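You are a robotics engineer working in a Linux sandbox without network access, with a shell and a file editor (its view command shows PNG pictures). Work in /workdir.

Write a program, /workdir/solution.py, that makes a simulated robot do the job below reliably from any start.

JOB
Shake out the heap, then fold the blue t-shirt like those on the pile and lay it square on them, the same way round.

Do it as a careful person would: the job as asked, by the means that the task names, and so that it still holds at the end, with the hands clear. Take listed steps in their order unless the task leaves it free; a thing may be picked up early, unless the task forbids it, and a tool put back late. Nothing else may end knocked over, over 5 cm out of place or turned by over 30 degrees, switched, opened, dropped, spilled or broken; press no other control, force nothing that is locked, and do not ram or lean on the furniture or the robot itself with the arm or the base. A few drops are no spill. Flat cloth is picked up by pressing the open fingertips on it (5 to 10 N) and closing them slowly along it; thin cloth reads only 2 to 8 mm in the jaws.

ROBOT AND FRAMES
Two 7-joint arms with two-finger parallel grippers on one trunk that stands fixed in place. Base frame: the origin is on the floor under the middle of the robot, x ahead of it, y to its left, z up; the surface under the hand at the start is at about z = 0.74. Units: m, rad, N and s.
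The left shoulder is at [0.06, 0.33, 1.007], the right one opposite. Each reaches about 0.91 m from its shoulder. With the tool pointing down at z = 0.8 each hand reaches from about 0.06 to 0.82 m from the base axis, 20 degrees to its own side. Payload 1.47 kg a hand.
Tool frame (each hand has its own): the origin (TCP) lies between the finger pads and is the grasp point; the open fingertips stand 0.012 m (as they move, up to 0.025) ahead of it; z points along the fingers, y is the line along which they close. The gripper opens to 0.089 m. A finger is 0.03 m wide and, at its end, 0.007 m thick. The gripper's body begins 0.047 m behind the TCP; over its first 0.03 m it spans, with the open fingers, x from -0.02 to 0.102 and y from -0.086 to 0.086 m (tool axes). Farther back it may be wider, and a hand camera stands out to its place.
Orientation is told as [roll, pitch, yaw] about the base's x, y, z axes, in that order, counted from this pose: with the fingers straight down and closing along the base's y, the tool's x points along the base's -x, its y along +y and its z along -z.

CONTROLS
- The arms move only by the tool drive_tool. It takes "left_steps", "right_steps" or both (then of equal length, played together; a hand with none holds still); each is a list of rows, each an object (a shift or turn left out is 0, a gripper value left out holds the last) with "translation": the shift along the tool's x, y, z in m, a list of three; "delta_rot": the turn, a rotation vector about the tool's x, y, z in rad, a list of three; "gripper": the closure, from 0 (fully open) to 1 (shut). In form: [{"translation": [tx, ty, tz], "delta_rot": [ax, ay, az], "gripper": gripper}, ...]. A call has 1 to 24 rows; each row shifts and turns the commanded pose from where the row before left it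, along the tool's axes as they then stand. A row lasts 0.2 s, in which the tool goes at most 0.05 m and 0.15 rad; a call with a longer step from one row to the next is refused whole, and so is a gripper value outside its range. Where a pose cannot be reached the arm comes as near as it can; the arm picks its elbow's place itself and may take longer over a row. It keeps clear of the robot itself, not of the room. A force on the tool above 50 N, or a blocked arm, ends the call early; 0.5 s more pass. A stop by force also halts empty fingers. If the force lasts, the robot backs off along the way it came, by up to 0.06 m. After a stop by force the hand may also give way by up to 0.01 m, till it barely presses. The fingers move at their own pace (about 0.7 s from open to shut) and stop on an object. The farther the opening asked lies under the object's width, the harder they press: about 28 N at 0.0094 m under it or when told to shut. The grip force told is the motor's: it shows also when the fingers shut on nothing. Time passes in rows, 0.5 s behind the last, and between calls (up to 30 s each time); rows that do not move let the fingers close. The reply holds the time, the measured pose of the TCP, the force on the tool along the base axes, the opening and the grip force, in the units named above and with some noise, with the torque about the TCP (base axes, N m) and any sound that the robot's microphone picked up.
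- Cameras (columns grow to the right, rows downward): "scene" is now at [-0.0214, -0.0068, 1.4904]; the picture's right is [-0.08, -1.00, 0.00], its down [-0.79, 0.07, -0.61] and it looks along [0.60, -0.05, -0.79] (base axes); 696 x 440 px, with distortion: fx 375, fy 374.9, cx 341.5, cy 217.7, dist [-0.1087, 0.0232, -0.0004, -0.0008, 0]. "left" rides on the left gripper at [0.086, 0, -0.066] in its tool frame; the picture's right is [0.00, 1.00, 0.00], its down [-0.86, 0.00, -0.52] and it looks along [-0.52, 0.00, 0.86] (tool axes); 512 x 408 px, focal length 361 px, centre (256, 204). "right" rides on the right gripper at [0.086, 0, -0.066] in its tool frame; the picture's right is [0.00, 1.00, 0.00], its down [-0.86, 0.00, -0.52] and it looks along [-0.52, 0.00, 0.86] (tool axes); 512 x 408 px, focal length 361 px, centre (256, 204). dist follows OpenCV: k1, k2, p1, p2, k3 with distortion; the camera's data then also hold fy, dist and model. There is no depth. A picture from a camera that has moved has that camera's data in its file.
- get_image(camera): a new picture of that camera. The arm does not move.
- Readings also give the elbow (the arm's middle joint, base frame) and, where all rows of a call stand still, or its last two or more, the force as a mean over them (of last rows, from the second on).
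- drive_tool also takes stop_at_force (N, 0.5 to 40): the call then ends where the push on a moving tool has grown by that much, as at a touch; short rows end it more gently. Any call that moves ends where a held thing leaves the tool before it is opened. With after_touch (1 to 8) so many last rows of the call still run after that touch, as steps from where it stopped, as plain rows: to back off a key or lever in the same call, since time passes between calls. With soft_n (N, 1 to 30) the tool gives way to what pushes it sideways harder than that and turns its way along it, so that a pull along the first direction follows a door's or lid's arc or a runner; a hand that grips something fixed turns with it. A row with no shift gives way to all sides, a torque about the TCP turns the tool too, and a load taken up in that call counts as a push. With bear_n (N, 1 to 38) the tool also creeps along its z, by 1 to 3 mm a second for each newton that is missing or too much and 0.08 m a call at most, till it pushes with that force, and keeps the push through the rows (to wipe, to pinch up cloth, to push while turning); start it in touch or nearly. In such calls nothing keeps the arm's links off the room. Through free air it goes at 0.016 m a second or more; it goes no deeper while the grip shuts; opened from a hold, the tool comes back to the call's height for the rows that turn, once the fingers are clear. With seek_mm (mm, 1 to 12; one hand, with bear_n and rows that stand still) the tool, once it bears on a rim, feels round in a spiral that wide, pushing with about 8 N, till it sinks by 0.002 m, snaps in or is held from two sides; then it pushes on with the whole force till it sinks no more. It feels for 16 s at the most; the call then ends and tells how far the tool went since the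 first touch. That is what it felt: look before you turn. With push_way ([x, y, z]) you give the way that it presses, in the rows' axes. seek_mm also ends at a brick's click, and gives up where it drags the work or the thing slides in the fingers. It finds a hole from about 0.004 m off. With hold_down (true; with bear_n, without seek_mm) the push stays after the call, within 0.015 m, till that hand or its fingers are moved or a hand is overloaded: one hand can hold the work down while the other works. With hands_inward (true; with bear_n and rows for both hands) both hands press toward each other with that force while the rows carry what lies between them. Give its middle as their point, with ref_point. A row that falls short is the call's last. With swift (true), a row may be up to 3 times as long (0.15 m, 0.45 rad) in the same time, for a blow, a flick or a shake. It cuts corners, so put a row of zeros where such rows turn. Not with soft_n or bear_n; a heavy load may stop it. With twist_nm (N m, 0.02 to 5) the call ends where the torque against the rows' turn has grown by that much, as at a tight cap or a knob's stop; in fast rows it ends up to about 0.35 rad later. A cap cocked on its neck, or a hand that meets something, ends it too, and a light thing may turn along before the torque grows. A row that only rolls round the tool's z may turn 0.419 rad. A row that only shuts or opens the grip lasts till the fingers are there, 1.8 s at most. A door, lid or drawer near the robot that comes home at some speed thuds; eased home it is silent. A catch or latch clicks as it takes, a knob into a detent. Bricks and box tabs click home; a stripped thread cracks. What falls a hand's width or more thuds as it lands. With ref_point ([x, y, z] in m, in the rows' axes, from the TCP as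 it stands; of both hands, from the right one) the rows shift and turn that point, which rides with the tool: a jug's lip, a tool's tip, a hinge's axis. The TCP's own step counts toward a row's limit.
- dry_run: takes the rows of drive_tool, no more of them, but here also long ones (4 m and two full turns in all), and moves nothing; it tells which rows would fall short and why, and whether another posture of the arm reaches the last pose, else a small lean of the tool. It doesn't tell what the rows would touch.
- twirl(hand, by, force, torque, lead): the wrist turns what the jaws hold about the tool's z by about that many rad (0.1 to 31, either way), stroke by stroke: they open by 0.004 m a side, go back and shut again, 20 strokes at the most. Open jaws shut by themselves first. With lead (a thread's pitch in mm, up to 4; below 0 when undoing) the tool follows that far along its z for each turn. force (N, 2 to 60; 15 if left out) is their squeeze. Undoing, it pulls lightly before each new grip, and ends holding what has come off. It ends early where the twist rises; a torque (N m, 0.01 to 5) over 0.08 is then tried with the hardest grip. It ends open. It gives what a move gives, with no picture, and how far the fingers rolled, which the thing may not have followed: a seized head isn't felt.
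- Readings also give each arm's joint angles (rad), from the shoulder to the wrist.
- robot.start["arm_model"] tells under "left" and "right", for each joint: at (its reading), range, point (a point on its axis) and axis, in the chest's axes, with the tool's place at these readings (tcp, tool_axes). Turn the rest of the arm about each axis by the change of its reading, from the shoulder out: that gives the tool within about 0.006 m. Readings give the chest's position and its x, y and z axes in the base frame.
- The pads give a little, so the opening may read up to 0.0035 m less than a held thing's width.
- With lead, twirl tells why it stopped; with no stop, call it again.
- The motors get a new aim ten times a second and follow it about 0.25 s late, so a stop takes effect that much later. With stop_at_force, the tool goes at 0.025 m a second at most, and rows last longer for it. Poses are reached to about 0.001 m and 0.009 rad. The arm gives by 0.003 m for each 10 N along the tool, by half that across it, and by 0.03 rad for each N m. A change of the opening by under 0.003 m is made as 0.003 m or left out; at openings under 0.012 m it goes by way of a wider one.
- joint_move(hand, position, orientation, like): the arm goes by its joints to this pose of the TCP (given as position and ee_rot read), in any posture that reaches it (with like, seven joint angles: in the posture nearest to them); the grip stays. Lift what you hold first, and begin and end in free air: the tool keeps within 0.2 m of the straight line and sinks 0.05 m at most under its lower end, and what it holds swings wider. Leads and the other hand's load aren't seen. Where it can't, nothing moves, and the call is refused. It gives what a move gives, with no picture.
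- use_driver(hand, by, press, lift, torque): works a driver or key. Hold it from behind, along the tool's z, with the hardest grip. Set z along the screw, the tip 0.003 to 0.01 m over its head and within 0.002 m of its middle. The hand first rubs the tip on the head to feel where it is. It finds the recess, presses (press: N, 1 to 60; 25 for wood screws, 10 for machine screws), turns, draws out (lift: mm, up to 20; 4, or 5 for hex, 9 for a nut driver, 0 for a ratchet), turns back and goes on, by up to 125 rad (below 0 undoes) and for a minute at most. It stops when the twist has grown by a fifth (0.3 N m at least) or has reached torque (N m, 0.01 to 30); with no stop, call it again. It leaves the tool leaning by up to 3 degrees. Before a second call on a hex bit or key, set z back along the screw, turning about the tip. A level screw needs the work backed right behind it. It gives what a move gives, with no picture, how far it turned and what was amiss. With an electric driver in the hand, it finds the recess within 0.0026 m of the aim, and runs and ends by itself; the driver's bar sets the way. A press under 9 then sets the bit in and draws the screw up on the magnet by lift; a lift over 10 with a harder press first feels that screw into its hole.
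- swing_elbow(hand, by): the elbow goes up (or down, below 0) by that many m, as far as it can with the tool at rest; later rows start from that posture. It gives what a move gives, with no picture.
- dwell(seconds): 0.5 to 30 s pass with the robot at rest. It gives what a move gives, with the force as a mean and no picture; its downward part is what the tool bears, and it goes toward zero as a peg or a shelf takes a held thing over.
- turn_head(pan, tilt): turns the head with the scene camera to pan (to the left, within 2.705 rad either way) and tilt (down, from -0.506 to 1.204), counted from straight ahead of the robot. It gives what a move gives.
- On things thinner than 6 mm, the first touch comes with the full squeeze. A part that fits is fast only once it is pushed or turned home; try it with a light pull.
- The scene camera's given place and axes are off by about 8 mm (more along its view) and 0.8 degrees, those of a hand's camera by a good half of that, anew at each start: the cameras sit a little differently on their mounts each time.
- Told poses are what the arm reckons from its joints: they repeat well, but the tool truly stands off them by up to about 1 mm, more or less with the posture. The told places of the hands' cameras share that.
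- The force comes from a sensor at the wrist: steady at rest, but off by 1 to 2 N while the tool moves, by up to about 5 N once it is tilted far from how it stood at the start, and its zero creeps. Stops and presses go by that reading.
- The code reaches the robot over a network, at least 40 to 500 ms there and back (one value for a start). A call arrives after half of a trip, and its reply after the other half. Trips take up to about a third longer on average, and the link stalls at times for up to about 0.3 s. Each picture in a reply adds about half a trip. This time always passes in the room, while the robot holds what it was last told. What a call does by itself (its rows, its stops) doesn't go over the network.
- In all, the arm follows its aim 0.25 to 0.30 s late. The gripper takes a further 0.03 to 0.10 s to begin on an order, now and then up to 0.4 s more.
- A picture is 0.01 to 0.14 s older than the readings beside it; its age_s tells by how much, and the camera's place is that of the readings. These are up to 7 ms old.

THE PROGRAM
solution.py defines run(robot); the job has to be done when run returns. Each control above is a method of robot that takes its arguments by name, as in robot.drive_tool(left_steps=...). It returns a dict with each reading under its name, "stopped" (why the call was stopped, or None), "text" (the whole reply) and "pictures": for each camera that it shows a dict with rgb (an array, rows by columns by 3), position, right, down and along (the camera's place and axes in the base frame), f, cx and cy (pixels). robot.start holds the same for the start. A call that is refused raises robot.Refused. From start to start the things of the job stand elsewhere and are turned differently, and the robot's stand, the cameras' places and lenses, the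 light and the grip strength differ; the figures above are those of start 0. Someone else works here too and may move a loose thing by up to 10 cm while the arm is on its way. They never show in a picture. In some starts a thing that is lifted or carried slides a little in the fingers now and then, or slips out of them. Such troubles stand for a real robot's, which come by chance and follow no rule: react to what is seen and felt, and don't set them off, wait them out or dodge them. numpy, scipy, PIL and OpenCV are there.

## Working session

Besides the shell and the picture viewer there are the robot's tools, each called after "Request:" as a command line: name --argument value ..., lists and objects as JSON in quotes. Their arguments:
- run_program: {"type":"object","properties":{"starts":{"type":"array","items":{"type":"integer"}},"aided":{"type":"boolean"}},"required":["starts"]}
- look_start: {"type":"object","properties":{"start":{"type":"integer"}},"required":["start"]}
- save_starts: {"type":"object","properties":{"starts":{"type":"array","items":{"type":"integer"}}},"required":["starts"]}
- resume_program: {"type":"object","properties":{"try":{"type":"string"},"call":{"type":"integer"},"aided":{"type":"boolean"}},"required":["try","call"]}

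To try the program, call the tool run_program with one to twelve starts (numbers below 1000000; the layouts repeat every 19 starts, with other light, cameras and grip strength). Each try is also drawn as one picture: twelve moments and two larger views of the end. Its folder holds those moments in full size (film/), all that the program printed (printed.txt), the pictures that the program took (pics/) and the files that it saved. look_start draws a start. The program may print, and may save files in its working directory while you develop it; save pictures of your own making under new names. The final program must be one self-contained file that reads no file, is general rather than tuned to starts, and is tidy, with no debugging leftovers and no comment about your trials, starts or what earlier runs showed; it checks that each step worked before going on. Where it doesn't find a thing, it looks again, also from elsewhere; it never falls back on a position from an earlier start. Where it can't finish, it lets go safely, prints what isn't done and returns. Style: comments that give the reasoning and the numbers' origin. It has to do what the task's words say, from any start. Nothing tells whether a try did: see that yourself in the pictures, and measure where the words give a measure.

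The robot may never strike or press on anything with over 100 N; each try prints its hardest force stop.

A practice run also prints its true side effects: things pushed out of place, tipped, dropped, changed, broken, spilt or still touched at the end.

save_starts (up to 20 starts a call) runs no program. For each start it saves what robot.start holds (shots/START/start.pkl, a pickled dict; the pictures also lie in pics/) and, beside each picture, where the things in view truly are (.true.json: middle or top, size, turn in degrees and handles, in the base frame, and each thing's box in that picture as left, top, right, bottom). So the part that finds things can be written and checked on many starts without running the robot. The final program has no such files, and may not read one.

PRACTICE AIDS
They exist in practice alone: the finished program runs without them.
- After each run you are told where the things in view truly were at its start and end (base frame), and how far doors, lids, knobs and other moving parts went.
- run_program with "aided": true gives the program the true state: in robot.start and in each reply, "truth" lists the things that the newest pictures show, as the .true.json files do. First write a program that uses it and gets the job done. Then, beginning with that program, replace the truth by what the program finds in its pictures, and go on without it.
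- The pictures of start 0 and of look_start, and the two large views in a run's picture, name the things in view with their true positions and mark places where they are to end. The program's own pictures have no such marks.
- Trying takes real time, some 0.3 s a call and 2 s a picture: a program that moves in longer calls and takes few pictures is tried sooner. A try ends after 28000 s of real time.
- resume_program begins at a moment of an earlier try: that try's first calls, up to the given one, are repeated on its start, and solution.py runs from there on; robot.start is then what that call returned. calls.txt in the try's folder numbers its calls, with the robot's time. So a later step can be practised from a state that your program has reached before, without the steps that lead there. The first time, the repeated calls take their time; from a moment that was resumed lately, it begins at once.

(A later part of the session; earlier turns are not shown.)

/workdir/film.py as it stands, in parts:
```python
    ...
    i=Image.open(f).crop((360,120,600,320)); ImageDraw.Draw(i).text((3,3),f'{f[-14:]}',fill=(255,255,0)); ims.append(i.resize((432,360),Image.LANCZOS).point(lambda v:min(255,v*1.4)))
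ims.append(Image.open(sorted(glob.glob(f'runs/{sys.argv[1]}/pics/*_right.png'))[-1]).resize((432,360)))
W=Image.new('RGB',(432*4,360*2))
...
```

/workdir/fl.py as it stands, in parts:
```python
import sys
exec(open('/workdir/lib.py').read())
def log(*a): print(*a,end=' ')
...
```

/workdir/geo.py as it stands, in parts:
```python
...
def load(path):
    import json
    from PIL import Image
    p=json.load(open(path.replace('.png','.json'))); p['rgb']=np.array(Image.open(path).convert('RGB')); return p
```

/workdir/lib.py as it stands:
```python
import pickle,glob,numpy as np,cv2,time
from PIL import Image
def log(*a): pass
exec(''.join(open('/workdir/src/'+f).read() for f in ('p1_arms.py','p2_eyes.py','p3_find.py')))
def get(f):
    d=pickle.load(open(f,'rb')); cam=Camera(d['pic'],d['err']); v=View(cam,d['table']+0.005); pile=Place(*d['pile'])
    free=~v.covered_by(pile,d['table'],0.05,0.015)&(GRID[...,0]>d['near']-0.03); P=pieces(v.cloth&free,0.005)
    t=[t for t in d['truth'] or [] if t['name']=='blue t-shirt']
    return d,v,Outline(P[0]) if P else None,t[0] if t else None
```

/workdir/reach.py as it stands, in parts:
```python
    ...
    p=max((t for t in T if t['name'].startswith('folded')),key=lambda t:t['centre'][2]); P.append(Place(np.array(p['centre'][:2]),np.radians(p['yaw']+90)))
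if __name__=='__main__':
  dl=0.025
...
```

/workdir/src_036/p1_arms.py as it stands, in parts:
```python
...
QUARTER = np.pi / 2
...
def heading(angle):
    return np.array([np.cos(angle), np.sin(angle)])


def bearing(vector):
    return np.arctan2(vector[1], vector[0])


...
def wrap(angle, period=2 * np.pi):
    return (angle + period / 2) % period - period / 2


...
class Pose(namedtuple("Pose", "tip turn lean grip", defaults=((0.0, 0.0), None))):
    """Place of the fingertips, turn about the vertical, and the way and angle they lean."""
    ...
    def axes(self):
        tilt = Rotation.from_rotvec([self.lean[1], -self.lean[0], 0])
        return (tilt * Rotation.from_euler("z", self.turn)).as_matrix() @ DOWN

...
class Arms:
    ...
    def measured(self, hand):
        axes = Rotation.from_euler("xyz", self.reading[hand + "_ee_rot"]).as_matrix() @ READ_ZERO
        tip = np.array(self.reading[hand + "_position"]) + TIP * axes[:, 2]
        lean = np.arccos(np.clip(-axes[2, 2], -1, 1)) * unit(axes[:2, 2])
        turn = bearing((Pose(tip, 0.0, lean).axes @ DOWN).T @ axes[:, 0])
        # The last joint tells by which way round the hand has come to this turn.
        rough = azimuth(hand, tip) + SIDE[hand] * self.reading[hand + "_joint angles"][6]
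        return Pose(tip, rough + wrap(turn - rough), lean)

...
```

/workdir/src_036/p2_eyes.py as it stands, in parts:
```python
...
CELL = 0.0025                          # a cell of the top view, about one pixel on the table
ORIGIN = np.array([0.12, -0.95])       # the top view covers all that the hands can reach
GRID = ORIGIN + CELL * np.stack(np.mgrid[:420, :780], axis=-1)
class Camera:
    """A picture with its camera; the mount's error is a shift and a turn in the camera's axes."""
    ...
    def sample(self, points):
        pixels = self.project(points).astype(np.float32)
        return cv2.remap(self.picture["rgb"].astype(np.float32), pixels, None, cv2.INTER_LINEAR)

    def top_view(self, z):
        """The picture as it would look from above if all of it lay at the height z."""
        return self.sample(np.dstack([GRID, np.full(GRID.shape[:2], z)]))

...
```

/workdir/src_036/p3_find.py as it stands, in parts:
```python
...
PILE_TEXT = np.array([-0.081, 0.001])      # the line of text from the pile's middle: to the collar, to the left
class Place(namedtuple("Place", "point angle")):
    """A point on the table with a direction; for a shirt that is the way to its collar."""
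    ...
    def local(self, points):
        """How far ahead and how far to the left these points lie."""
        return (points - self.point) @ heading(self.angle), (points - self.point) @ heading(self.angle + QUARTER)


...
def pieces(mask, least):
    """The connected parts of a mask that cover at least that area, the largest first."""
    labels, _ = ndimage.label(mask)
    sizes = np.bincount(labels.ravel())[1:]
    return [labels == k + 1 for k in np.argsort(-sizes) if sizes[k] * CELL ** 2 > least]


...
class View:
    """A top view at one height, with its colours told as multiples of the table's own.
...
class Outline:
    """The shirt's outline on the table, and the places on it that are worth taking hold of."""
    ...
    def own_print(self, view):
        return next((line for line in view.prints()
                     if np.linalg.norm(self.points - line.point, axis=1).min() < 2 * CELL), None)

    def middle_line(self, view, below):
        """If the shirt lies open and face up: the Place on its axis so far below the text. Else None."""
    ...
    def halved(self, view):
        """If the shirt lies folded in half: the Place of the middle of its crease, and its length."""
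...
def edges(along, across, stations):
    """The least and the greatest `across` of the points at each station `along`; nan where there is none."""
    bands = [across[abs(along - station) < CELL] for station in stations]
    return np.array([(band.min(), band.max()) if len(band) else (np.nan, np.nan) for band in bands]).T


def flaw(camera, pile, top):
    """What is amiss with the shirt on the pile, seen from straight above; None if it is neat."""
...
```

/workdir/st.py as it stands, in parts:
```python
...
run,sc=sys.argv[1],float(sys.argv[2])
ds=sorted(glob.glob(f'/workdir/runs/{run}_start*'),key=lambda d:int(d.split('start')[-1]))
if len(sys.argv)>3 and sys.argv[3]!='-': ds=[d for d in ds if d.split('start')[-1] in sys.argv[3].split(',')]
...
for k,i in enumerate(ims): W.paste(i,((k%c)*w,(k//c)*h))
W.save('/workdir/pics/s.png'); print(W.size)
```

```bash
cd /workdir; cat > jd.py <<'E'
import sys,json
exec(open('/workdir/lib.py').read())
def log(*a): print(*a,end=' ')
# jd.py run [starts] : the inspection pictures of a run without dev hooks, in the frame of the pile as the program knew it
def pic(f):
    d=json.load(open(f[:-4]+'.json')); d['rgb']=np.array(Image.open(f).convert('RGB')); return d
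if __name__=='__main__':
  run=sys.argv[1]; ds=sorted(glob.glob(f'/workdir/runs/{run}_start*'),key=lambda d:int(d.split('start')[-1]))
  if len(sys.argv)>2 and sys.argv[2]!='-': ds=[d for d in ds if d.split('start')[-1] in sys.argv[2].split(',')]
  T=[];res=0.001;half=0.19;n=int(2*half/res)
  for dd in ds:
    for f in sorted(glob.glob(dd+'/pics/*_right.png'))[1:]:
        d=pic(f); ang=bearing(-np.array(d['down'])); p=Pose(np.zeros(3),ang,0.54*heading(ang))
        tip=np.array(d['position'])-(p.tcp+p.axes@[0.086,0,-0.066]); P=Place(tip[:2]+0.045*heading(ang),ang); cam=Camera(d)
        print(dd.split('start')[-1],f[-13:-10],np.round(P.point,3),round(np.degrees(ang)-90,1),end=' '); print(flaw(cam,P,0.79))
        A,L=np.meshgrid(half-res*np.arange(n),half-res*np.arange(n),indexing='ij')
        XY=P.point+A[...,None]*heading(P.angle)+L[...,None]*heading(P.angle+QUARTER)
        im=cam.sample(np.dstack([XY,np.full_like(A,0.805)])); im=np.clip(im*1.3,0,255).astype(np.uint8)
        a,b=int((half-0.122)/res),int((half-0.1075)/res); cv2.rectangle(im,(b,a),(n-b,n-a),(255,255,0),1)
        cv2.putText(im,dd.split('start')[-1]+' '+f[-13:-10],(3,14),0,0.5,(255,255,255),1); T.append(im)
  k=min(4,len(T)); T+=[T[0]*0]*(-len(T)%k)
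  Image.fromarray(np.vstack([np.hstack(T[i:i+k]) for i in range(0,len(T),k)])).save('/workdir/pics/s.png')
E
python3 jd.py 036
```

```text
209 127 [ 0.556 -0.37 ] -112.5   flaw: text [0.01 0.  ] -3.9 LRNF most [ 2. 11.  6. 18.] out [ 1.  4.  9. 13.] size [14. 24.] pleats 0 the shirt on the pile is not of the pile's size
211 132 [ 0.549 -0.326] -89.8   flaw: text [ 0.011 -0.01 ] -2.0 LRNF most [ 4. -3.  7. 12.] out [ 3.  3. 10. 10.] size [ 0. 19.] pleats 0 None
214 132 [ 0.429 -0.395] -97.5   flaw: text [ 0.017 -0.003] -3.5 LRNF most [  9.  -3. -10.  18.] out [ 2.  3.  3. 12.] size [7. 8.] pleats 0 None
215 130 [ 0.451 -0.384] -94.2   flaw: text [ 0.012 -0.006] 0.1 LRNF most [ 6. -3. -3. 13.] out [ 2.  2.  3. 11.] size [ 3. 10.] pleats 0 None
216 138 [ 0.539 -0.32 ] -85.2   flaw: text [ 0.008 -0.008] -2.6 LRNF most [ 1. -7.  2. 10.] out [ 2.  3.  5. 10.] size [-6. 13.] pleats 0 None
217 123 [ 0.449 -0.356] -90.2   flaw: text [ 0.017 -0.003] -1.2 LRNF most [  2.  -7. -13.  17.] out [ 2.  2.  1. 10.] size [-5.  4.] pleats 0 None
218 127 [ 0.441 -0.372] -83.1   flaw: text [ 0.012 -0.004] -4.0 LRNF most [ 1. -0.  9. 17.] out [ 3.  3. 12. 13.] size [ 1. 26.] pleats 0 the shirt on the pile is not of the pile's size
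218 236 [ 0.44  -0.369] -82.8   flaw: text [ 0.011 -0.012] -1.7 LRNF most [-8.  5.  8. 14.] out [ 2.  3. 13. 13.] size [-4. 22.] pleats 0 the shirt on the pile has cloth sticking out
220 130 [ 0.437 -0.34 ] -70.2   flaw: text [ 0.015 -0.006] -3.2 LRNF most [ 3.  3. -1. 26.] out [ 2.  2.  7. 16.] size [ 6. 25.] pleats 0 the shirt on the pile is off the pile's edges
220 331 [ 0.434 -0.341] -70.5   flaw: text [ 0.01  -0.012] -4.3 LRNF most [-4.  6. 30. 14.] out [ 1.  4. 24. 12.] size [ 2. 45.] pleats 0 the shirt on the pile is off the pile's edges
221 123 [ 0.517 -0.295] -70.9   flaw: text [ 0.015 -0.011] -0.7 LRNF most [ 0.  0. -6. 13.] out [ 2.  3.  3. 12.] size [0. 6.] pleats 0 None
223 125 [ 0.468 -0.216] -100.4   flaw: text [ 0.014 -0.   ] -2.9 LRNF most [  7. -10.  -5.  12.] out [ 2.  4.  4. 10.] size [-2.  7.] pleats 0 None
225 119 [ 0.381 -0.332] -90.3   flaw: text [ 0.01  -0.014] -2.0 LRNF most [-5. -2.  4.  9.] out [ 1.  2.  7. 13.] size [-7. 13.] pleats 0 None
226 129 [ 0.58 -0.19] -75.5   flaw: text [ 0.025 -0.009] -1.9 LRNF most [ 4. -3. 10. 12.] out [ 4.  3.  9. 11.] size [ 1. 22.] pleats 0 None
```

View /workdir/pics/s.png

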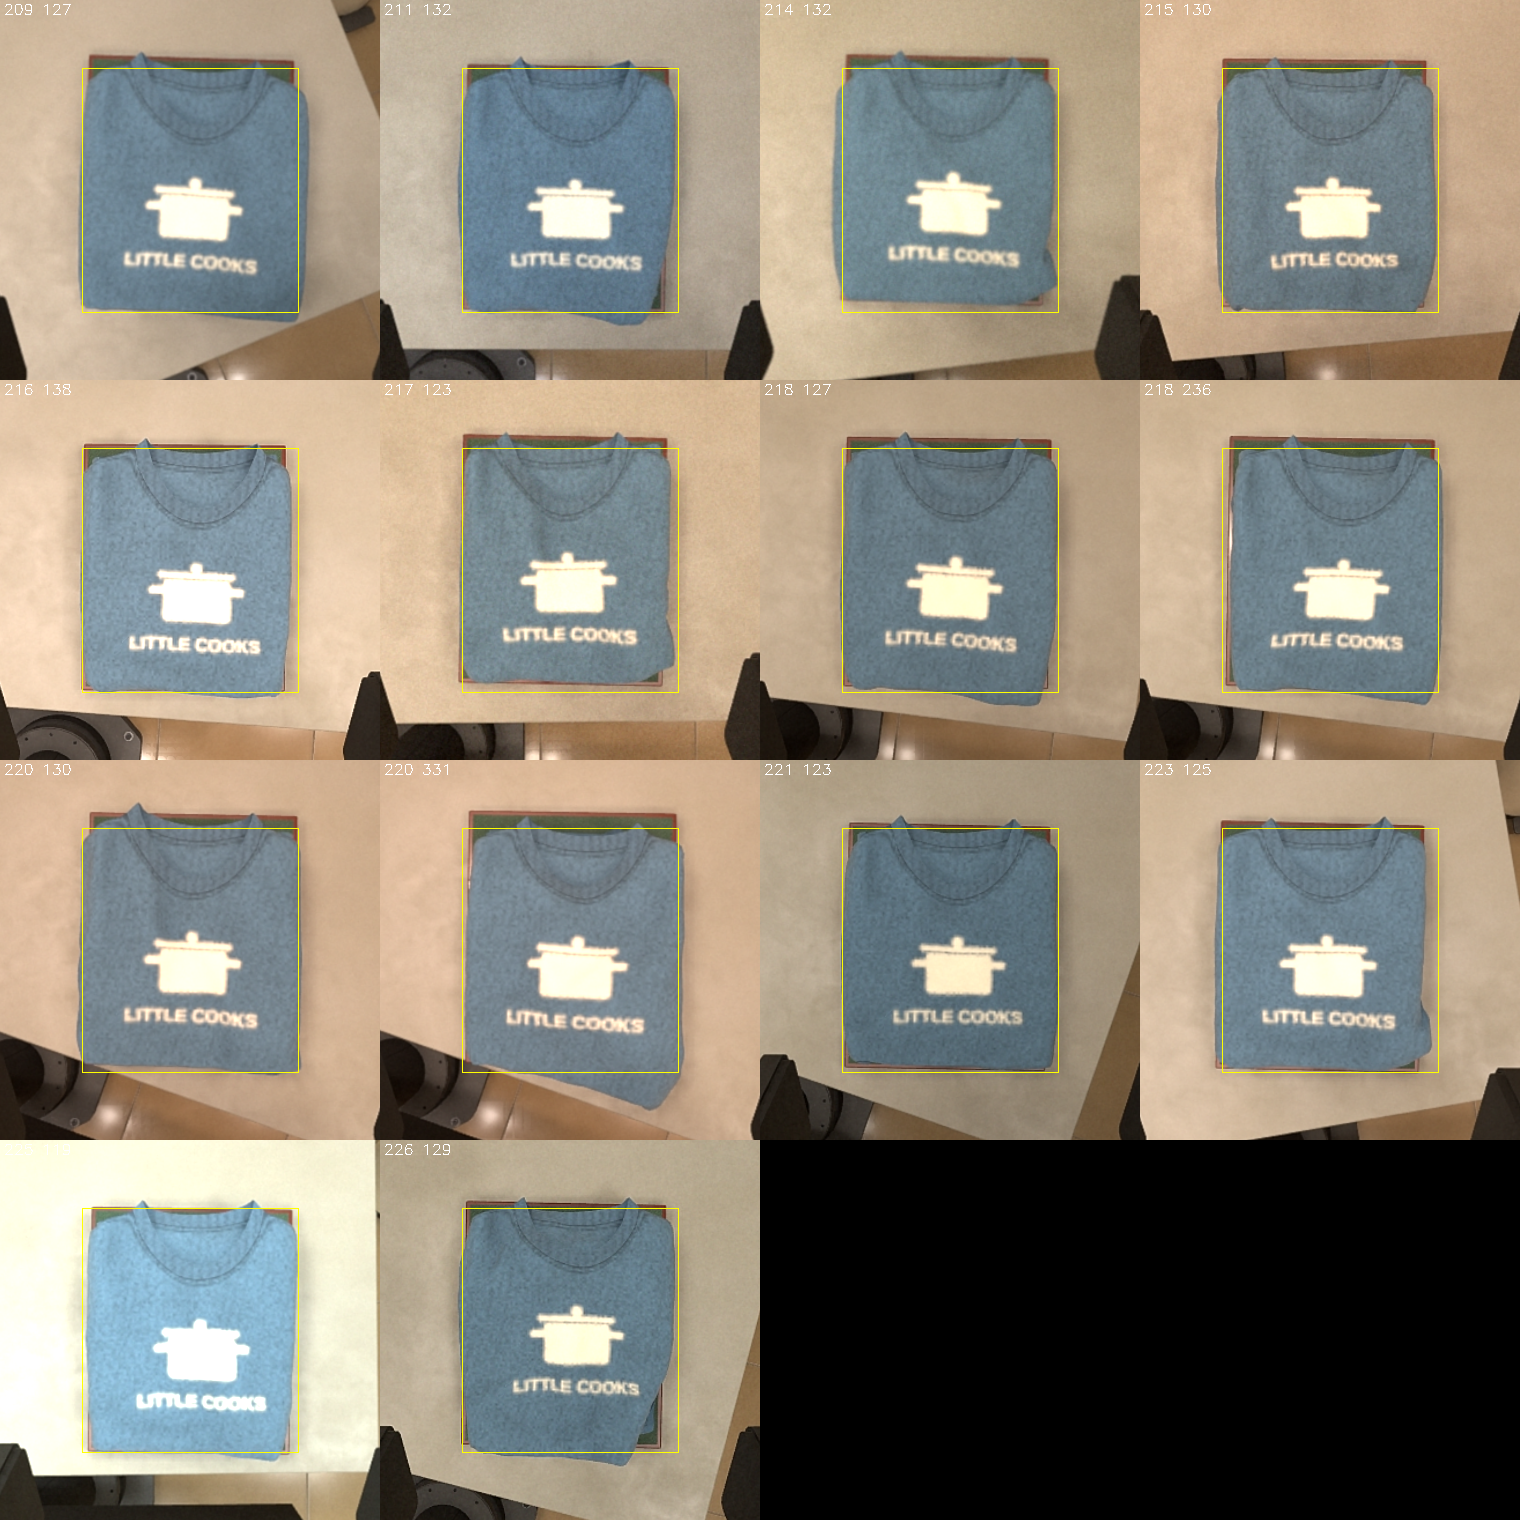

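```bash
cd /workdir; python3 - <<'E'
import glob,json
from PIL import Image,ImageDraw
fs=sorted(glob.glob('runs/036_start220/pics/*_scene.png'))[7:]
W=Image.new('RGB',(5*380,5*250))
for j,f in enumerate(fs[:25]):
    i=Image.open(f).crop((170,110,620,406)).resize((380,250),Image.LANCZOS); ImageDraw.Draw(i).text((3,3),f[-13:-10],fill=(255,255,0)); W.paste(i,((j%5)*380,(j//5)*250))
W.save('pics/s.png')
f=sorted(glob.glob('shots/*/pics/*scene.true.json'))[0]; print(f); print(open(f).read()[:1800])
E
```

```text
shots/0/pics/000_scene.true.json
{"time_s": 0.0, "things": [{"name": "blue t-shirt", "centre": [0.54, -0.007, 0.775], "corners": [[0.447, 0.067, 0.743], [0.553, -0.107, 0.8], [0.628, -0.049, 0.771], [0.58, 0.11, 0.743]], "top_z": 0.842, "own_corners": [[0.538, -0.072, 0.741], [0.515, -0.007, 0.741], [0.593, 0.087, 0.741], [0.585, -0.001, 0.741]], "lies_open": 0.17, "neck": [0.567, -0.002, 0.816], "box": [272, 176, 363, 253]}, {"name": "folded blue t-shirt", "centre": [0.559, -0.37, 0.78], "size": [0.215, 0.244, 0.021], "yaw": -113.0, "tilt": 0, "foot_top_z": [0.77, 0.79], "box": [422, 156, 508, 237]}, {"name": "folded blue t-shirt", "centre": [0.57, -0.367, 0.759], "size": [0.215, 0.244, 0.021], "yaw": -115.0, "tilt": 0, "foot_top_z": [0.747, 0.771], "box": [417, 160, 493, 240]}, {"name": "shirt board", "centre": [0.566, -0.37, 0.744], "size": [0.23, 0.28, 0.009], "yaw": -114.0, "tilt": 0, "foot_top_z": [0.74, 0.749], "box": [406, 156, 509, 258]}]}
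```

View /workdir/pics/s.png

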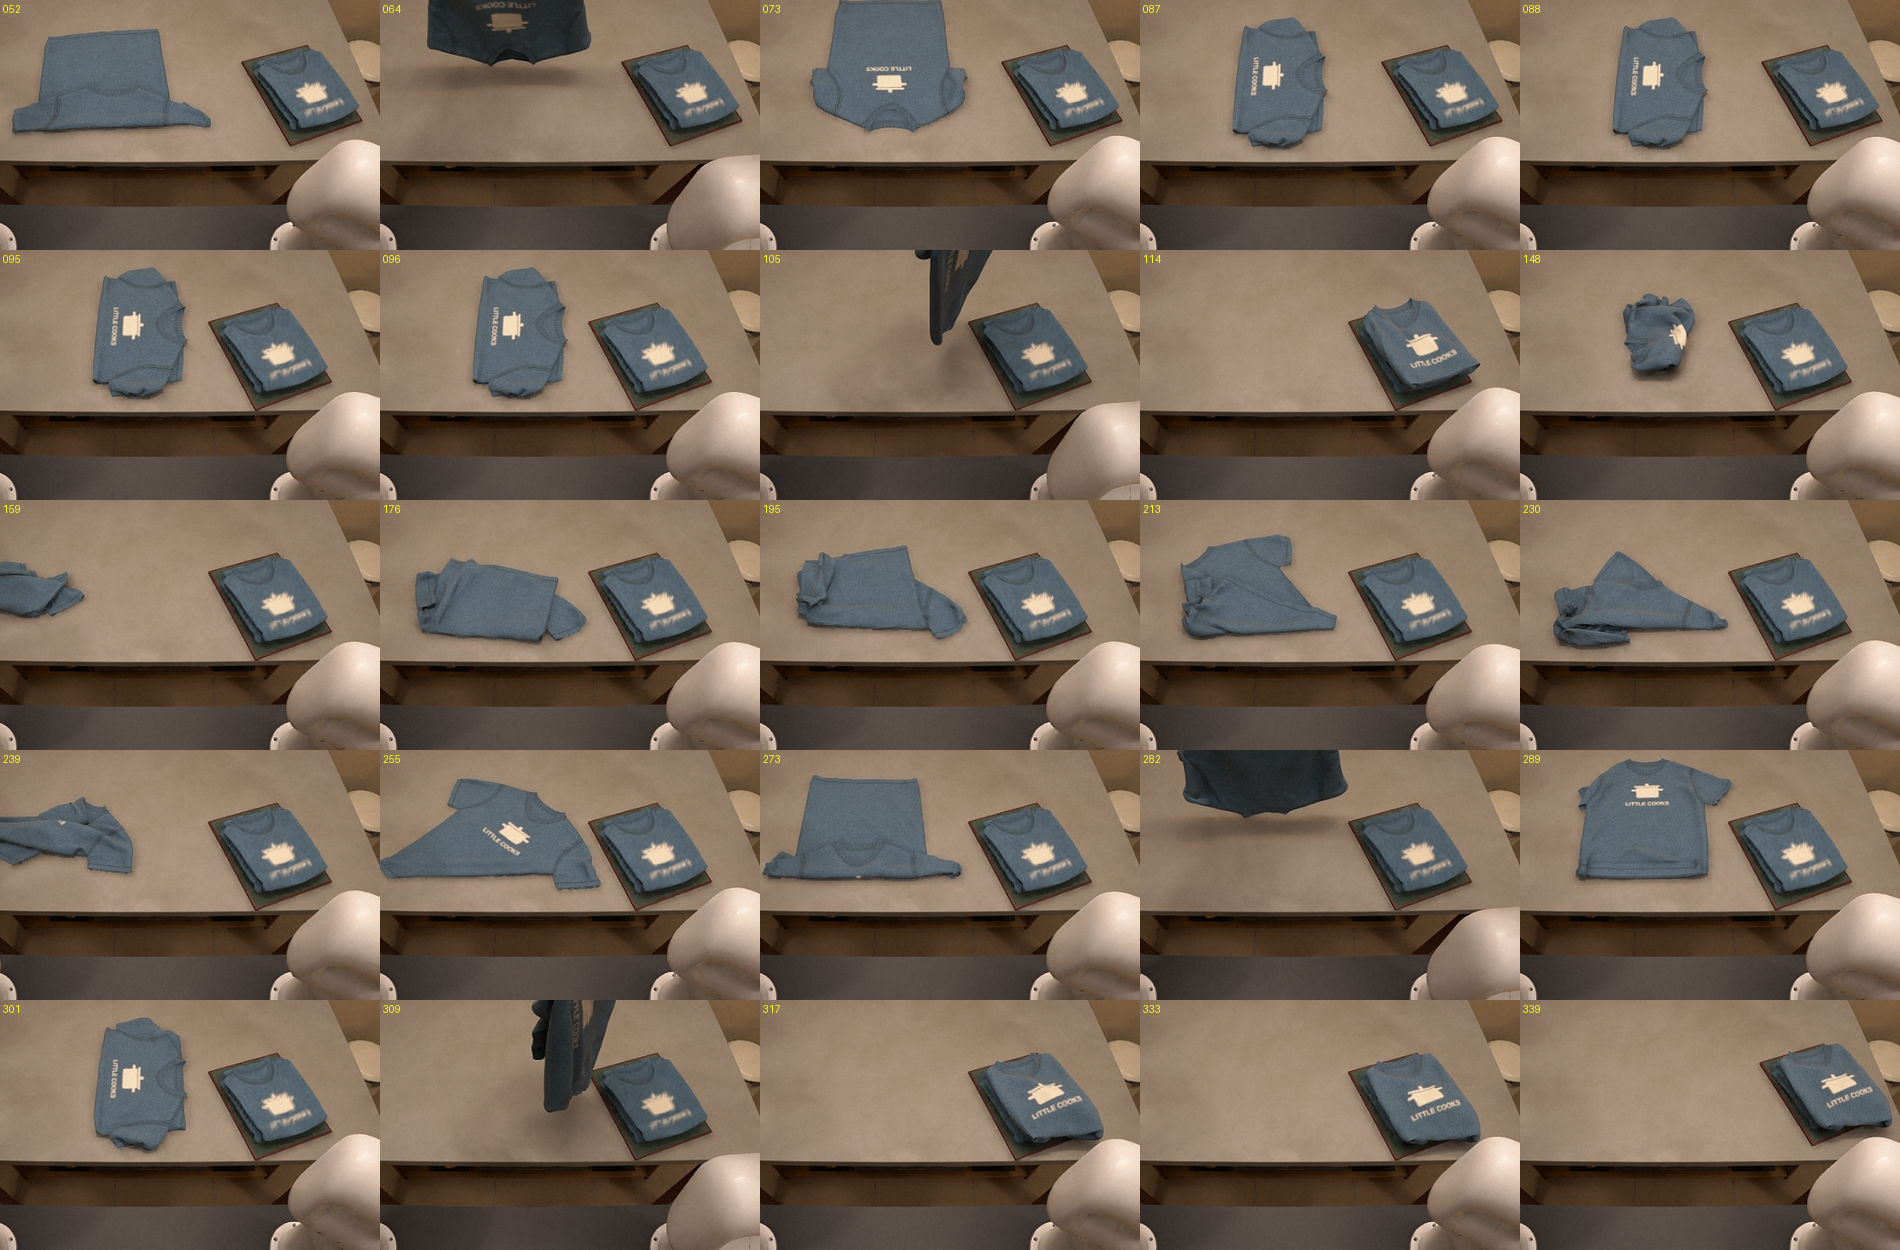

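```bash
cd /workdir; cat > /tmp/h.py <<'E'
import glob,re,numpy as np,ast
for d in sorted(glob.glob('/workdir/runs/03[0-5]_start*')):
    try: L=open(d+'/log.txt').read().split('\n')
    except: continue
    for i,l in enumerate(L):
        if l=='STEP fold_in_half':
            line=[x for x in L[:i] if x.startswith('  line')][-1]; sl=[x for x in L[:i] if x.startswith('  slope')][-1]
            nxt=L[i:i+6]; h=[x for x in nxt if 'halved?' in x]; t=[x for x in nxt if 'TRUTH' in x]
            s=''
            if t and h:
                m=re.match(r'\s*TRUTH (\[\[.*\]\]) neck (\[.*?\])',t[0]); c=np.array(ast.literal_eval(m[1])); n=np.array(ast.literal_eval(m[2]))
                a=np.radians(float(h[0].split()[-1])); u=np.array([np.cos(a),np.sin(a)]); s='hem-neck '+str(np.round((c[:2,:2]-n[:2])@u*1000))
            print(d[-12:].replace('_start',' '),line[6:].strip(),sl.strip(),'|',h[0][10:] if h else None,s)
E
python3 /tmp/h.py | tail -75
```

```text
/030 38 [0.594 0.037] -180.2 W 0.343 slope -0.7 offset 0.003 | slope 1.1 crease -0.05 len 0.247 rough 0.0007 ang -88.1 hem-neck [-57. -23.]
/030 39 [0.548 0.035] -180.1 W 0.34 slope -0.2 offset 0.003 | slope -0.2 crease -0.053 len 0.247 rough 0.0024 ang -90.5 hem-neck [-22. -25.]
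/030 40 [0.596 0.032] -179.2 W 0.343 slope -0.2 offset 0.002 | slope -0.8 crease -0.056 len 0.251 rough 0.0015 ang -90.4 hem-neck [-44. -28.]
/030 42 [0.546 0.037] -179.9 W 0.348 slope -1.1 offset 0.006 | slope -0.2 crease -0.053 len 0.247 rough 0.0005 ang -90.0 hem-neck [-15. -11.]
/030 44 [0.548 0.036] -177.8 W 0.343 slope 0.3 offset 0.002 | slope -0.4 crease -0.053 len 0.248 rough 0.0014 ang -90.1 hem-neck [-17. -28.]
/030 45 [0.596 0.042] -181.2 W 0.343 slope -1.2 offset 0.003 | slope -0.7 crease -0.058 len 0.253 rough 0.0017 ang -89.5 hem-neck [-30. -39.]
/030 49 [0.548 0.05 ] -180.2 W 0.345 slope -1.4 offset 0.004 | slope -1.8 crease -0.054 len 0.25 rough 0.0012 ang -90.2 hem-neck [-24. -18.]
/030 50 [0.552 0.113] -181.4 W 0.343 slope -0.3 offset 0.003 | slope -0.3 crease -0.057 len 0.249 rough 0.0017 ang -90.4 hem-neck [-49. -31.]
/030 52 [0.551 0.157] -179.0 W 0.34 slope -0.1 offset -0.002 | slope 0.6 crease -0.051 len 0.248 rough 0.0012 ang -88.2 hem-neck [-15. -24.]
/030 53 [0.545 0.068] -178.4 W 0.343 slope -0.7 offset 0.006 | slope 0.3 crease -0.048 len 0.244 rough 0.0008 ang -91.3 hem-neck [-31. -15.]
/030 54 [0.548 0.04 ] -180.4 W 0.343 slope -0.5 offset 0.005 | slope 0.2 crease -0.052 len 0.247 rough 0.0013 ang -89.4 hem-neck [-19. -49.]
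/030 55 [0.581 0.188] -177.4 W 0.343 slope -1.8 offset 0.004 | slope 1.3 crease -0.055 len 0.249 rough 0.0012 ang -87.1 hem-neck [-16. -61.]
033 100 [0.555 0.038] -179.7 W 0.345 slope -1.1 offset 0.003 | slope 0.6 crease -0.05 len 0.246 rough 0.0006 ang -88.5 hem-neck [ -9. -18.]
033 101 [0.55  0.038] -181.0 W 0.345 slope 0.1 offset 0.004 | slope -0.8 crease -0.054 len 0.249 rough 0.0012 ang -90.4 hem-neck [-17. -22.]
033 102 [0.596 0.035] -179.9 W 0.345 slope -1.0 offset 0.002 | slope 1.2 crease -0.053 len 0.249 rough 0.002 ang -87.6 hem-neck [-20. -28.]
033 103 [0.547 0.035] -179.9 W 0.345 slope -0.5 offset 0.005 | slope -0.2 crease -0.054 len 0.248 rough 0.0019 ang -89.9 hem-neck [-18. -18.]
033 104 [0.552 0.029] -179.1 W 0.34 slope 0.1 offset 0.003 | slope -1.2 crease -0.053 len 0.247 rough 0.001 ang -90.5 hem-neck [-27. -10.]
033 105 [0.548 0.039] -181.1 W 0.34 slope -1.5 offset 0.006 | slope 0.6 crease -0.05 len 0.245 rough 0.0007 ang -87.7 hem-neck [ -9. -22.]
033 106 [0.552 0.058] -179.6 W 0.345 slope -1.2 offset 0.005 | slope -0.8 crease -0.057 len 0.254 rough 0.0017 ang -89.4 hem-neck [-28. -15.]
033 107 [0.544 0.102] -179.8 W 0.343 slope 0.5 offset 0.004 | slope -1.4 crease -0.056 len 0.25 rough 0.001 ang -89.0 hem-neck [-29. -20.]
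033 108 [0.55 0.04] -181.2 W 0.34 slope -1.1 offset 0.004 | slope -0.3 crease -0.058 len 0.252 rough 0.0014 ang -89.5 hem-neck [-45. -29.]
033 109 [0.552 0.147] -177.1 W 0.343 slope -1.4 offset 0.003 | slope -1.9 crease -0.056 len 0.247 rough 0.0017 ang -89.4 hem-neck [-50. -14.]
033 110 [0.548 0.078] -179.0 W 0.345 slope -0.8 offset 0.004 | slope 0.2 crease -0.051 len 0.245 rough 0.001 ang -89.6 hem-neck [-48. -17.]
033 111 [0.553 0.039] -181.1 W 0.343 slope -1.5 offset 0.006 | slope 2.4 crease -0.055 len 0.252 rough 0.0012 ang -89.4 hem-neck [ -9. -33.]
034 114 [0.599 0.138] -179.4 W 0.343 slope -0.8 offset 0.006 | slope -0.8 crease -0.055 len 0.249 rough 0.0012 ang -90.6 hem-neck [-33. -27.]
034 114 [0.599 0.155] -179.4 W 0.34 slope -2.9 offset 0.008 | slope 0.6 crease -0.061 len 0.258 rough 0.0019 ang -89.7 hem-neck [-42. -59.]
034 115 [0.551 0.036] -179.5 W 0.345 slope -0.7 offset 0.004 | slope -0.1 crease -0.056 len 0.249 rough 0.0017 ang -89.4 hem-neck [-13. -22.]
034 116 [0.593 0.035] -179.9 W 0.343 slope 0.1 offset 0.004 | slope 0.1 crease -0.053 len 0.245 rough 0.0005 ang -89.9 hem-neck [-13. -12.]
034 119 [0.549 0.041] -181.0 W 0.343 slope -1.3 offset 0.003 | slope 0.6 crease -0.059 len 0.252 rough 0.0012 ang -89.3 hem-neck [-20. -33.]
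034 120 [0.552 0.037] -181.2 W 0.343 slope -1.0 offset 0.004 | slope 0.6 crease -0.051 len 0.246 rough 0.0007 ang -89.0 hem-neck [-38. -29.]
034 121 [0.596 0.031] -179.3 W 0.343 slope -0.4 offset 0.006 | slope -0.2 crease -0.047 len 0.242 rough 0.0008 ang -90.6 hem-neck [-10. -16.]
034 122 [0.545 0.032] -179.8 W 0.343 slope -0.9 offset 0.005 | slope 0.4 crease -0.06 len 0.255 rough 0.0024 ang -89.2 hem-neck [-27. -44.]
034 123 [0.55  0.044] -180.4 W 0.343 slope -1.0 offset 0.006 | slope -1.5 crease -0.055 len 0.25 rough 0.0015 ang -90.3 hem-neck [-24. -17.]
034 124 [0.549 0.039] -180.6 W 0.343 slope -2.0 offset 0.005 | slope -0.7 crease -0.056 len 0.25 rough 0.0018 ang -89.8 hem-neck [-25. -26.]
034 127 [0.55  0.033] -179.9 W 0.34 slope -0.1 offset 0.003 | slope 0.3 crease -0.056 len 0.251 rough 0.0023 ang -89.0 hem-neck [-24. -28.]
034 128 [0.547 0.154] -179.6 W 0.345 slope -0.7 offset 0.002 | slope 0.2 crease -0.053 len 0.247 rough 0.001 ang -88.1 hem-neck [-22. -27.]
034 130 [0.55 0.04] -181.6 W 0.343 slope -1.1 offset 0.004 | slope 0.9 crease -0.051 len 0.247 rough 0.0011 ang -88.6 hem-neck [-11. -17.]
035 133 [0.596 0.032] -179.4 W 0.338 slope -0.0 offset 0.004 | slope 0.2 crease -0.045 len 0.241 rough 0.0011 ang -90.2 hem-neck [-8. -9.]
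035 133 [0.595 0.066] -181.2 W 0.328 slope 0.7 offset 0.009 | slope -1.5 crease -0.048 len 0.241 rough 0.0019 ang -91.1 hem-neck [-17. -26.]
035 134 [0.55  0.038] -180.9 W 0.343 slope -1.1 offset 0.004 | slope 0.4 crease -0.047 len 0.242 rough 0.0007 ang -90.1 hem-neck [-6. -8.]
035 134 [0.596 0.017] 2.2 W 0.34 slope -2.9 offset 0.009 | slope 1.5 crease -0.045 len 0.241 rough 0.0008 ang -89.6 hem-neck [ 11. -28.]
035 136 [0.596 0.061] -176.3 W 0.343 slope -1.9 offset 0.006 | slope -0.2 crease -0.046 len 0.241 rough 0.0007 ang -88.9 hem-neck [ -7. -12.]
035 136 [0.637 0.073] 0.9 W 0.34 slope 0.7 offset 0.005 | slope -0.8 crease -0.044 len 0.244 rough 0.0014 ang -90.6 hem-neck [ 4. -0.]
035 137 [0.549 0.038] -179.9 W 0.345 slope -1.0 offset 0.004 | slope 1.1 crease -0.047 len 0.245 rough 0.0009 ang -89.7 hem-neck [ -7. -41.]
035 137 [0.596 0.03 ] 1.4 W 0.338 slope -3.1 offset 0.006 | slope 4.3 crease -0.039 len 0.253 rough 0.0011 ang -87.9 hem-neck [31. -6.]
035 139 [0.553 0.05 ] -182.2 W 0.343 slope -1.0 offset 0.002 | slope 0.5 crease -0.047 len 0.242 rough 0.0011 ang -90.0 hem-neck [  0. -16.]
035 139 [0.55  0.037] -181.7 W 0.343 slope -2.3 offset 0.002 | slope 0.6 crease -0.048 len 0.244 rough 0.0009 ang -90.2 hem-neck [ -6. -24.]
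035 143 [0.546 0.034] -179.4 W 0.343 slope -0.0 offset 0.004 | slope 1.1 crease -0.048 len 0.244 rough 0.0005 ang -88.8 hem-neck [ -5. -11.]
035 143 [0.544 0.026] -180.3 W 0.335 slope 2.1 offset 0.007 | slope -1.7 crease -0.05 len 0.243 rough 0.0008 ang -90.5 hem-neck [-18. -19.]
035 144 [0.549 0.046] -179.7 W 0.345 slope -0.3 offset 0.004 | slope 0.1 crease -0.046 len 0.244 rough 0.0007 ang -90.6 hem-neck [ -9. -15.]
035 146 [0.55  0.048] -181.5 W 0.34 slope -1.3 offset 0.004 | slope 0.6 crease -0.048 len 0.242 rough 0.001 ang -90.3 hem-neck [ -8. -18.]
035 146 [0.605 0.02 ] -0.3 W 0.343 slope -2.8 offset 0.009 | slope 1.3 crease -0.044 len 0.241 rough 0.0007 ang -89.9 hem-neck [11.  2.]
035 148 [0.545 0.06 ] -179.3 W 0.345 slope 0.3 offset 0.004 | slope 0.1 crease -0.046 len 0.243 rough 0.0007 ang -89.8 hem-neck [ -6. -20.]
035 148 [0.546 0.09 ] 178.9 W 0.343 slope -2.3 offset 0.007 | slope 1.7 crease -0.048 len 0.245 rough 0.001 ang -87.7 hem-neck [ -5. -27.]
035 150 [0.586 0.183] -176.4 W 0.343 slope -0.8 offset 0.003 | slope -1.5 crease -0.051 len 0.248 rough 0.001 ang -88.3 hem-neck [-16. -17.]
035 150 [0.528 0.229] 174.2 W 0.345 slope -0.8 offset 0.004 | slope -1.5 crease -0.052 len 0.246 rough 0.001 ang -89.8 hem-neck [-26. -21.]
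035 151 [0.549 0.042] -180.9 W 0.34 slope -0.1 offset 0.008 | slope -2.0 crease -0.047 len 0.243 rough 0.001 ang -91.4 hem-neck [-12.  -2.]
035 151 [0.594 0.027] -0.7 W 0.343 slope 1.7 offset 0.002 | slope -2.6 crease -0.039 len 0.248 rough 0.0009 ang -91.6 hem-neck [ 1. 28.]
035 152 [0.596 0.035] -180.7 W 0.343 slope -0.2 offset 0.003 | slope 0.1 crease -0.044 len 0.24 rough 0.0007 ang -90.2 hem-neck [-6. -4.]
035 152 [0.642 0.019] -4.0 W 0.336 slope 1.4 offset -0.002 | slope -0.2 crease -0.038 len 0.252 rough 0.0007 ang -92.3 hem-neck [10. 14.]
```

```bash
cd /workdir; cat > /tmp/v.py <<'E'
import sys
exec(open('/workdir/jd.py').read().split("if __name__")[0])
def log(*a): print(*a)
T=[]
for st,ks in (('226',None),('220',('289','301')),('218',None)):
    fs=sorted(glob.glob(f'/workdir/runs/036_start{st}/pics/*_scene.png'))[7:]
    for f in fs:
        if ks and f[-13:-10] not in ks: continue
        cam=Camera(pic(f)); v=View(cam,0.745); P=pieces(v.cloth&(GRID[...,1]>(-0.03 if st=='226' else -0.2)),0.012)
        if not P: continue
        sh=Outline(P[0]); 
        if not sh.own_print(v) or sh.area<0.08: continue
        print(st,f[-13:-10],round(sh.area,3))
        (sh.middle_line(v,0.043) if sh.area>0.13 else sh.halved(v))
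        im=np.clip(cam.top_view(0.745)*1.3,0,255).astype(np.uint8); c=((sh.middle-ORIGIN)/CELL).astype(int)
        im=np.pad(im,((120,120),(120,120),(0,0)))[c[0]:c[0]+240,c[1]:c[1]+240][::-1,::-1]; im=cv2.resize(im,None,fx=1.9,fy=1.9,interpolation=cv2.INTER_CUBIC)
        cv2.putText(im,st+' '+f[-13:-10],(3,14),0,0.5,(255,255,255),1); T.append(im)
k=4; T+=[T[0]*0]*(-len(T)%k)
Image.fromarray(np.vstack([np.hstack(T[i:i+k]) for i in range(0,len(T),k)])).save('/workdir/pics/s.png')
E
python3 /tmp/v.py
```

```text
226 081 0.164
  line [0.581 0.188] -176.4 W 0.341
  slope -2.6 offset 0.005
226 095 0.095
  halved? slope -3.6 crease -0.055 len 0.248 rough 0.001 ang -90.9
220 289 0.153
  line [0.616 0.048] 1.4 W 0.343
  slope -0.9 offset 0.01
220 301 0.095
  halved? slope 0.9 crease -0.045 len 0.245 rough 0.0011 ang -90.5
218 080 0.173
  line [0.55  0.057] -180.3 W 0.355
  slope 0.1 offset 0.004
218 094 0.097
  halved? slope -0.2 crease -0.049 len 0.25 rough 0.0008 ang -88.9
218 193 0.171
  line [0.551 0.055] -180.1 W 0.353
  slope -0.5 offset 0.006
218 206 0.094
  halved? slope 0.6 crease -0.049 len 0.25 rough 0.0011 ang -89.7
```

View /workdir/pics/s.png

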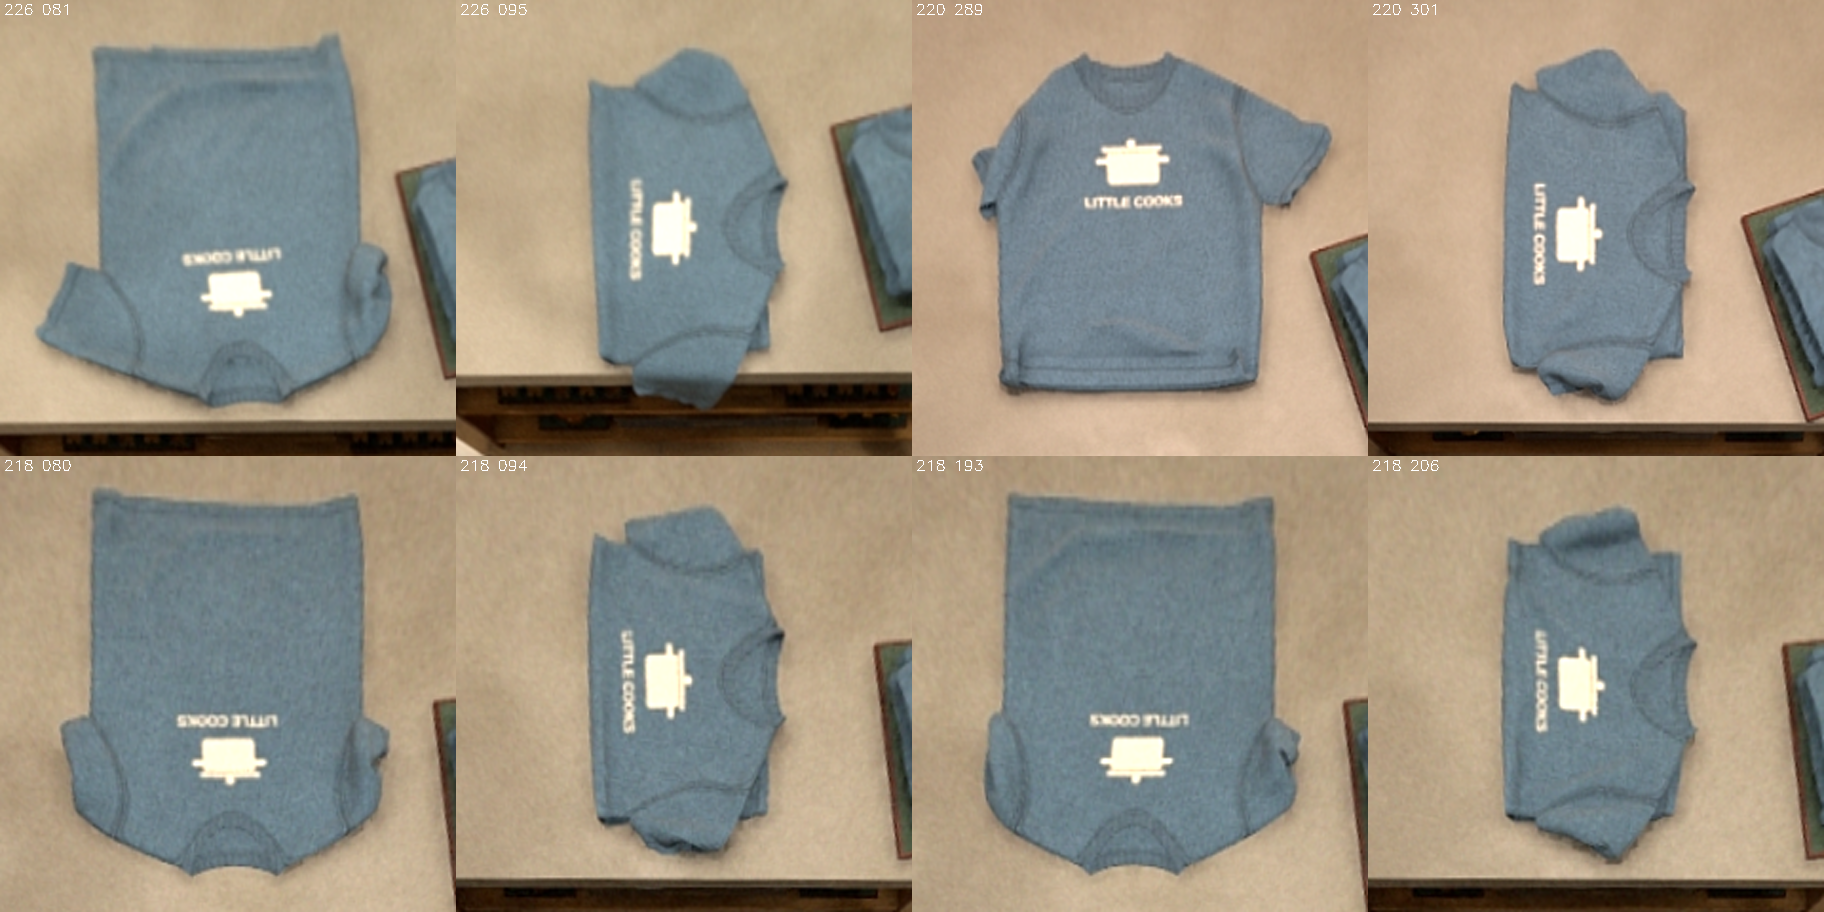

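```bash
cd /workdir; cat > sk.py <<'E'
import sys
exec(open('/workdir/jd.py').read().split("if __name__")[0])
def log(*a): pass
def items(run):
    for dd in sorted(glob.glob(f'/workdir/runs/{run}_start*')):
        fs=sorted(glob.glob(dd+'/pics/*_right.png'))[1:2]
        for f in fs:
            d=pic(f); ang=bearing(-np.array(d['down'])); p=Pose(np.zeros(3),ang,0.54*heading(ang))
            tip=np.array(d['position'])-(p.tcp+p.axes@[0.086,0,-0.066]); yield dd[-3:],Camera(d),Place(tip[:2]+0.045*heading(ang),ang)
R=[]
for run in sys.argv[1:]:
  for s,cam,pile in items(run):
    ahead,left=pile.local(GRID)
    view=View(cam,0.79+0.015+0.08*np.clip(-ahead,0,0.15),(left > 0.14) & (left < 0.22) & (ahead > 0) & (ahead < 0.15))
    sh=pieces(view.cloth&(abs(ahead)<0.2)&(abs(left)<0.2),0.03)[0]; line=Outline(sh).own_print(view)
    a=np.arange(-0.09,0.081,0.005); r,l=edges(ahead[sh],left[sh],a); b=np.arange(-0.08,0.081,0.005); n,f=edges(left[sh],ahead[sh],b)
    deg=lambda x,y:np.degrees(np.polyfit(x,y,1)[0])
    o=np.array(pile.local(line.point))-PILE_TEXT
    row=[np.degrees(pile.angle),np.degrees(wrap(line.angle-pile.angle)),-deg(b,n),-deg(b,f),deg(a,l),deg(a,r),*(o*1000),(np.median(l)-.1075)*1e3,(-np.median(r)-.1075)*1e3,(-np.median(n)-.122)*1e3,(-ahead[sh].min()-.122)*1e3,(np.median(f)-.122)*1e3,(ahead[sh].max()-.122)*1e3,(np.ptp(ahead[sh])-.244)*1e3,(np.ptp(left[sh])-.215)*1e3]
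    R.append(row); print(s,' '.join(f'{v:6.1f}' for v in row))
print('    pile   text   near    far   left  right  t_ahd  t_lft      L      R   Nmed   Nmax   Fmed   Fmax    len    wid')
print('avg',' '.join(f'{v:6.1f}' for v in np.mean(R,0))); print('sd ',' '.join(f'{v:6.1f}' for v in np.std(R,0)))
E
python3 sk.py 035 036
```

```text
133  -23.0   -1.9   -0.7   -0.7   -0.3   -0.2   21.7   -7.1   -3.4   -2.6  -14.3  -12.7    4.4   12.7    0.0   -1.7
134  -11.9    1.1   -0.3    0.7   -0.9   -1.0   11.1   -6.7   -6.0   -8.2   -3.6   -0.5   -7.6    3.1    2.6   -8.6
136   -9.2   -0.9   -2.5   -0.1    1.0   -2.3   13.3  -13.4   -2.1   -4.3   -6.6    1.4   -0.0   10.8   12.2   -2.7
137   -6.9   -0.9   -1.4   -0.9   -0.1   -1.9   11.5   -3.1   -1.1   -6.1   -4.8   -0.4   -2.7    8.0    7.6   -0.7
139   -4.2   -2.9   -1.3   -2.3   -1.9    2.4   13.9   -8.5   -3.7    2.3   -9.5   -7.1   -2.7    9.1    2.0   11.1
143   -0.5    0.5   -0.8    1.6    1.2   -1.1    5.6  -20.1   -8.3    3.1    2.9    7.3   -6.6    3.7   11.0   -1.7
144   18.9   -1.5   -0.8   -1.1   -1.4   -2.9   17.2  -12.2   -2.3   -3.5  -12.6  -10.4    1.9   13.2    2.8    1.4
146   -5.3   -1.3   -1.6   -0.7    1.4   -3.5    9.8   -2.6   -2.0  -11.0   -3.8    0.2   -8.5    0.7    0.9   -6.2
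148   23.5    0.1   -1.1   -1.6    2.6   -2.5   13.4   -4.2   -3.6   -8.0   -6.1   -2.0   -3.8    8.9    6.9   -3.0
150   14.7    0.5    1.7    1.2    1.3   -1.4   20.8  -12.1    0.5   -6.6   -2.8    0.0    2.3   14.2   14.2   -0.2
151   -4.7   -1.4   -4.4   -2.4    0.4   -0.9   15.4   -0.8    5.7  -14.3   -3.5    4.9   -3.2    9.0   13.9   -4.1
152  -22.9   -2.2   -4.1   -2.3   -0.9   -2.0    7.7    5.3    2.4   -1.2   -2.2    6.8   -8.3    3.7   10.6    6.6
209  -22.5   -3.9   -4.1   -3.0   -1.1   -2.2   10.5    0.4    1.2    7.9   -2.9    6.3    1.8   13.4   19.8   12.6
211    0.2   -2.0   -4.6   -0.3    0.6   -5.7   11.3   -9.7    1.1   -6.3   -3.1    7.1   -1.0    6.7   13.8    0.3
214   -7.5   -3.5   -1.0   -1.9    1.0   -1.5   16.9   -3.2    7.0   -6.1  -12.9  -10.0    3.2   13.4    3.4    4.6
215   -4.2    0.1   -1.0   -1.3    0.3   -0.1   12.1   -5.7    2.9   -5.6   -5.5   -3.1   -2.4    7.9    4.8    2.4
216    4.8   -2.6   -3.2   -0.2    0.4   -2.4    7.5   -7.6   -1.2  -10.1   -2.2    2.4   -3.7    5.5    7.8   -6.6
217   -0.2   -1.2   -0.2   -0.4   -0.9   -0.2   17.1   -2.8   -0.9  -11.4  -13.7  -13.1    2.3   12.2   -1.0   -7.1
218    6.9   -4.0   -7.3   -1.9   -0.7   -2.7   11.7   -4.4   -2.2   -3.9   -2.8    9.0    0.9   13.9   22.9   -1.0
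220   19.8   -3.2   -3.3   -4.0   -1.3   -0.9   15.3   -5.9    0.9    0.4   -8.4   -1.2    6.4   22.9   21.6    5.5
221   19.1   -0.7   -2.3   -0.8    0.0   -0.4   15.4  -10.9   -2.3   -3.0   -9.4   -6.1   -2.7    9.4    3.3   -1.6
223  -10.4   -2.9   -0.4    0.1   -0.2    0.2   13.7   -0.2    5.1  -14.8   -8.2   -4.6   -1.3    9.0    4.4   -2.3
225   -0.3   -2.0   -3.4    1.1    0.6   -3.3   10.3  -13.8   -7.5   -4.9   -3.2    4.0   -5.8    4.5    8.5   -7.7
226   14.5   -1.9    1.7   -0.3    2.4   -7.5   25.4   -8.6    1.3   -6.6    1.1    9.7   -1.5    7.6   17.3   -0.2
    pile   text   near    far   left  right  t_ahd  t_lft      L      R   Nmed   Nmax   Fmed   Fmax    len    wid
avg   -0.5   -1.6   -1.9   -0.9    0.2   -1.8   13.7   -6.6   -0.8   -5.2   -5.8   -0.5   -1.6    9.3    8.8   -0.4
sd    13.3    1.4    2.0    1.3    1.2    1.9    4.5    5.4    3.8    5.2    4.4    6.7    3.9    4.7    6.8    5.4
```

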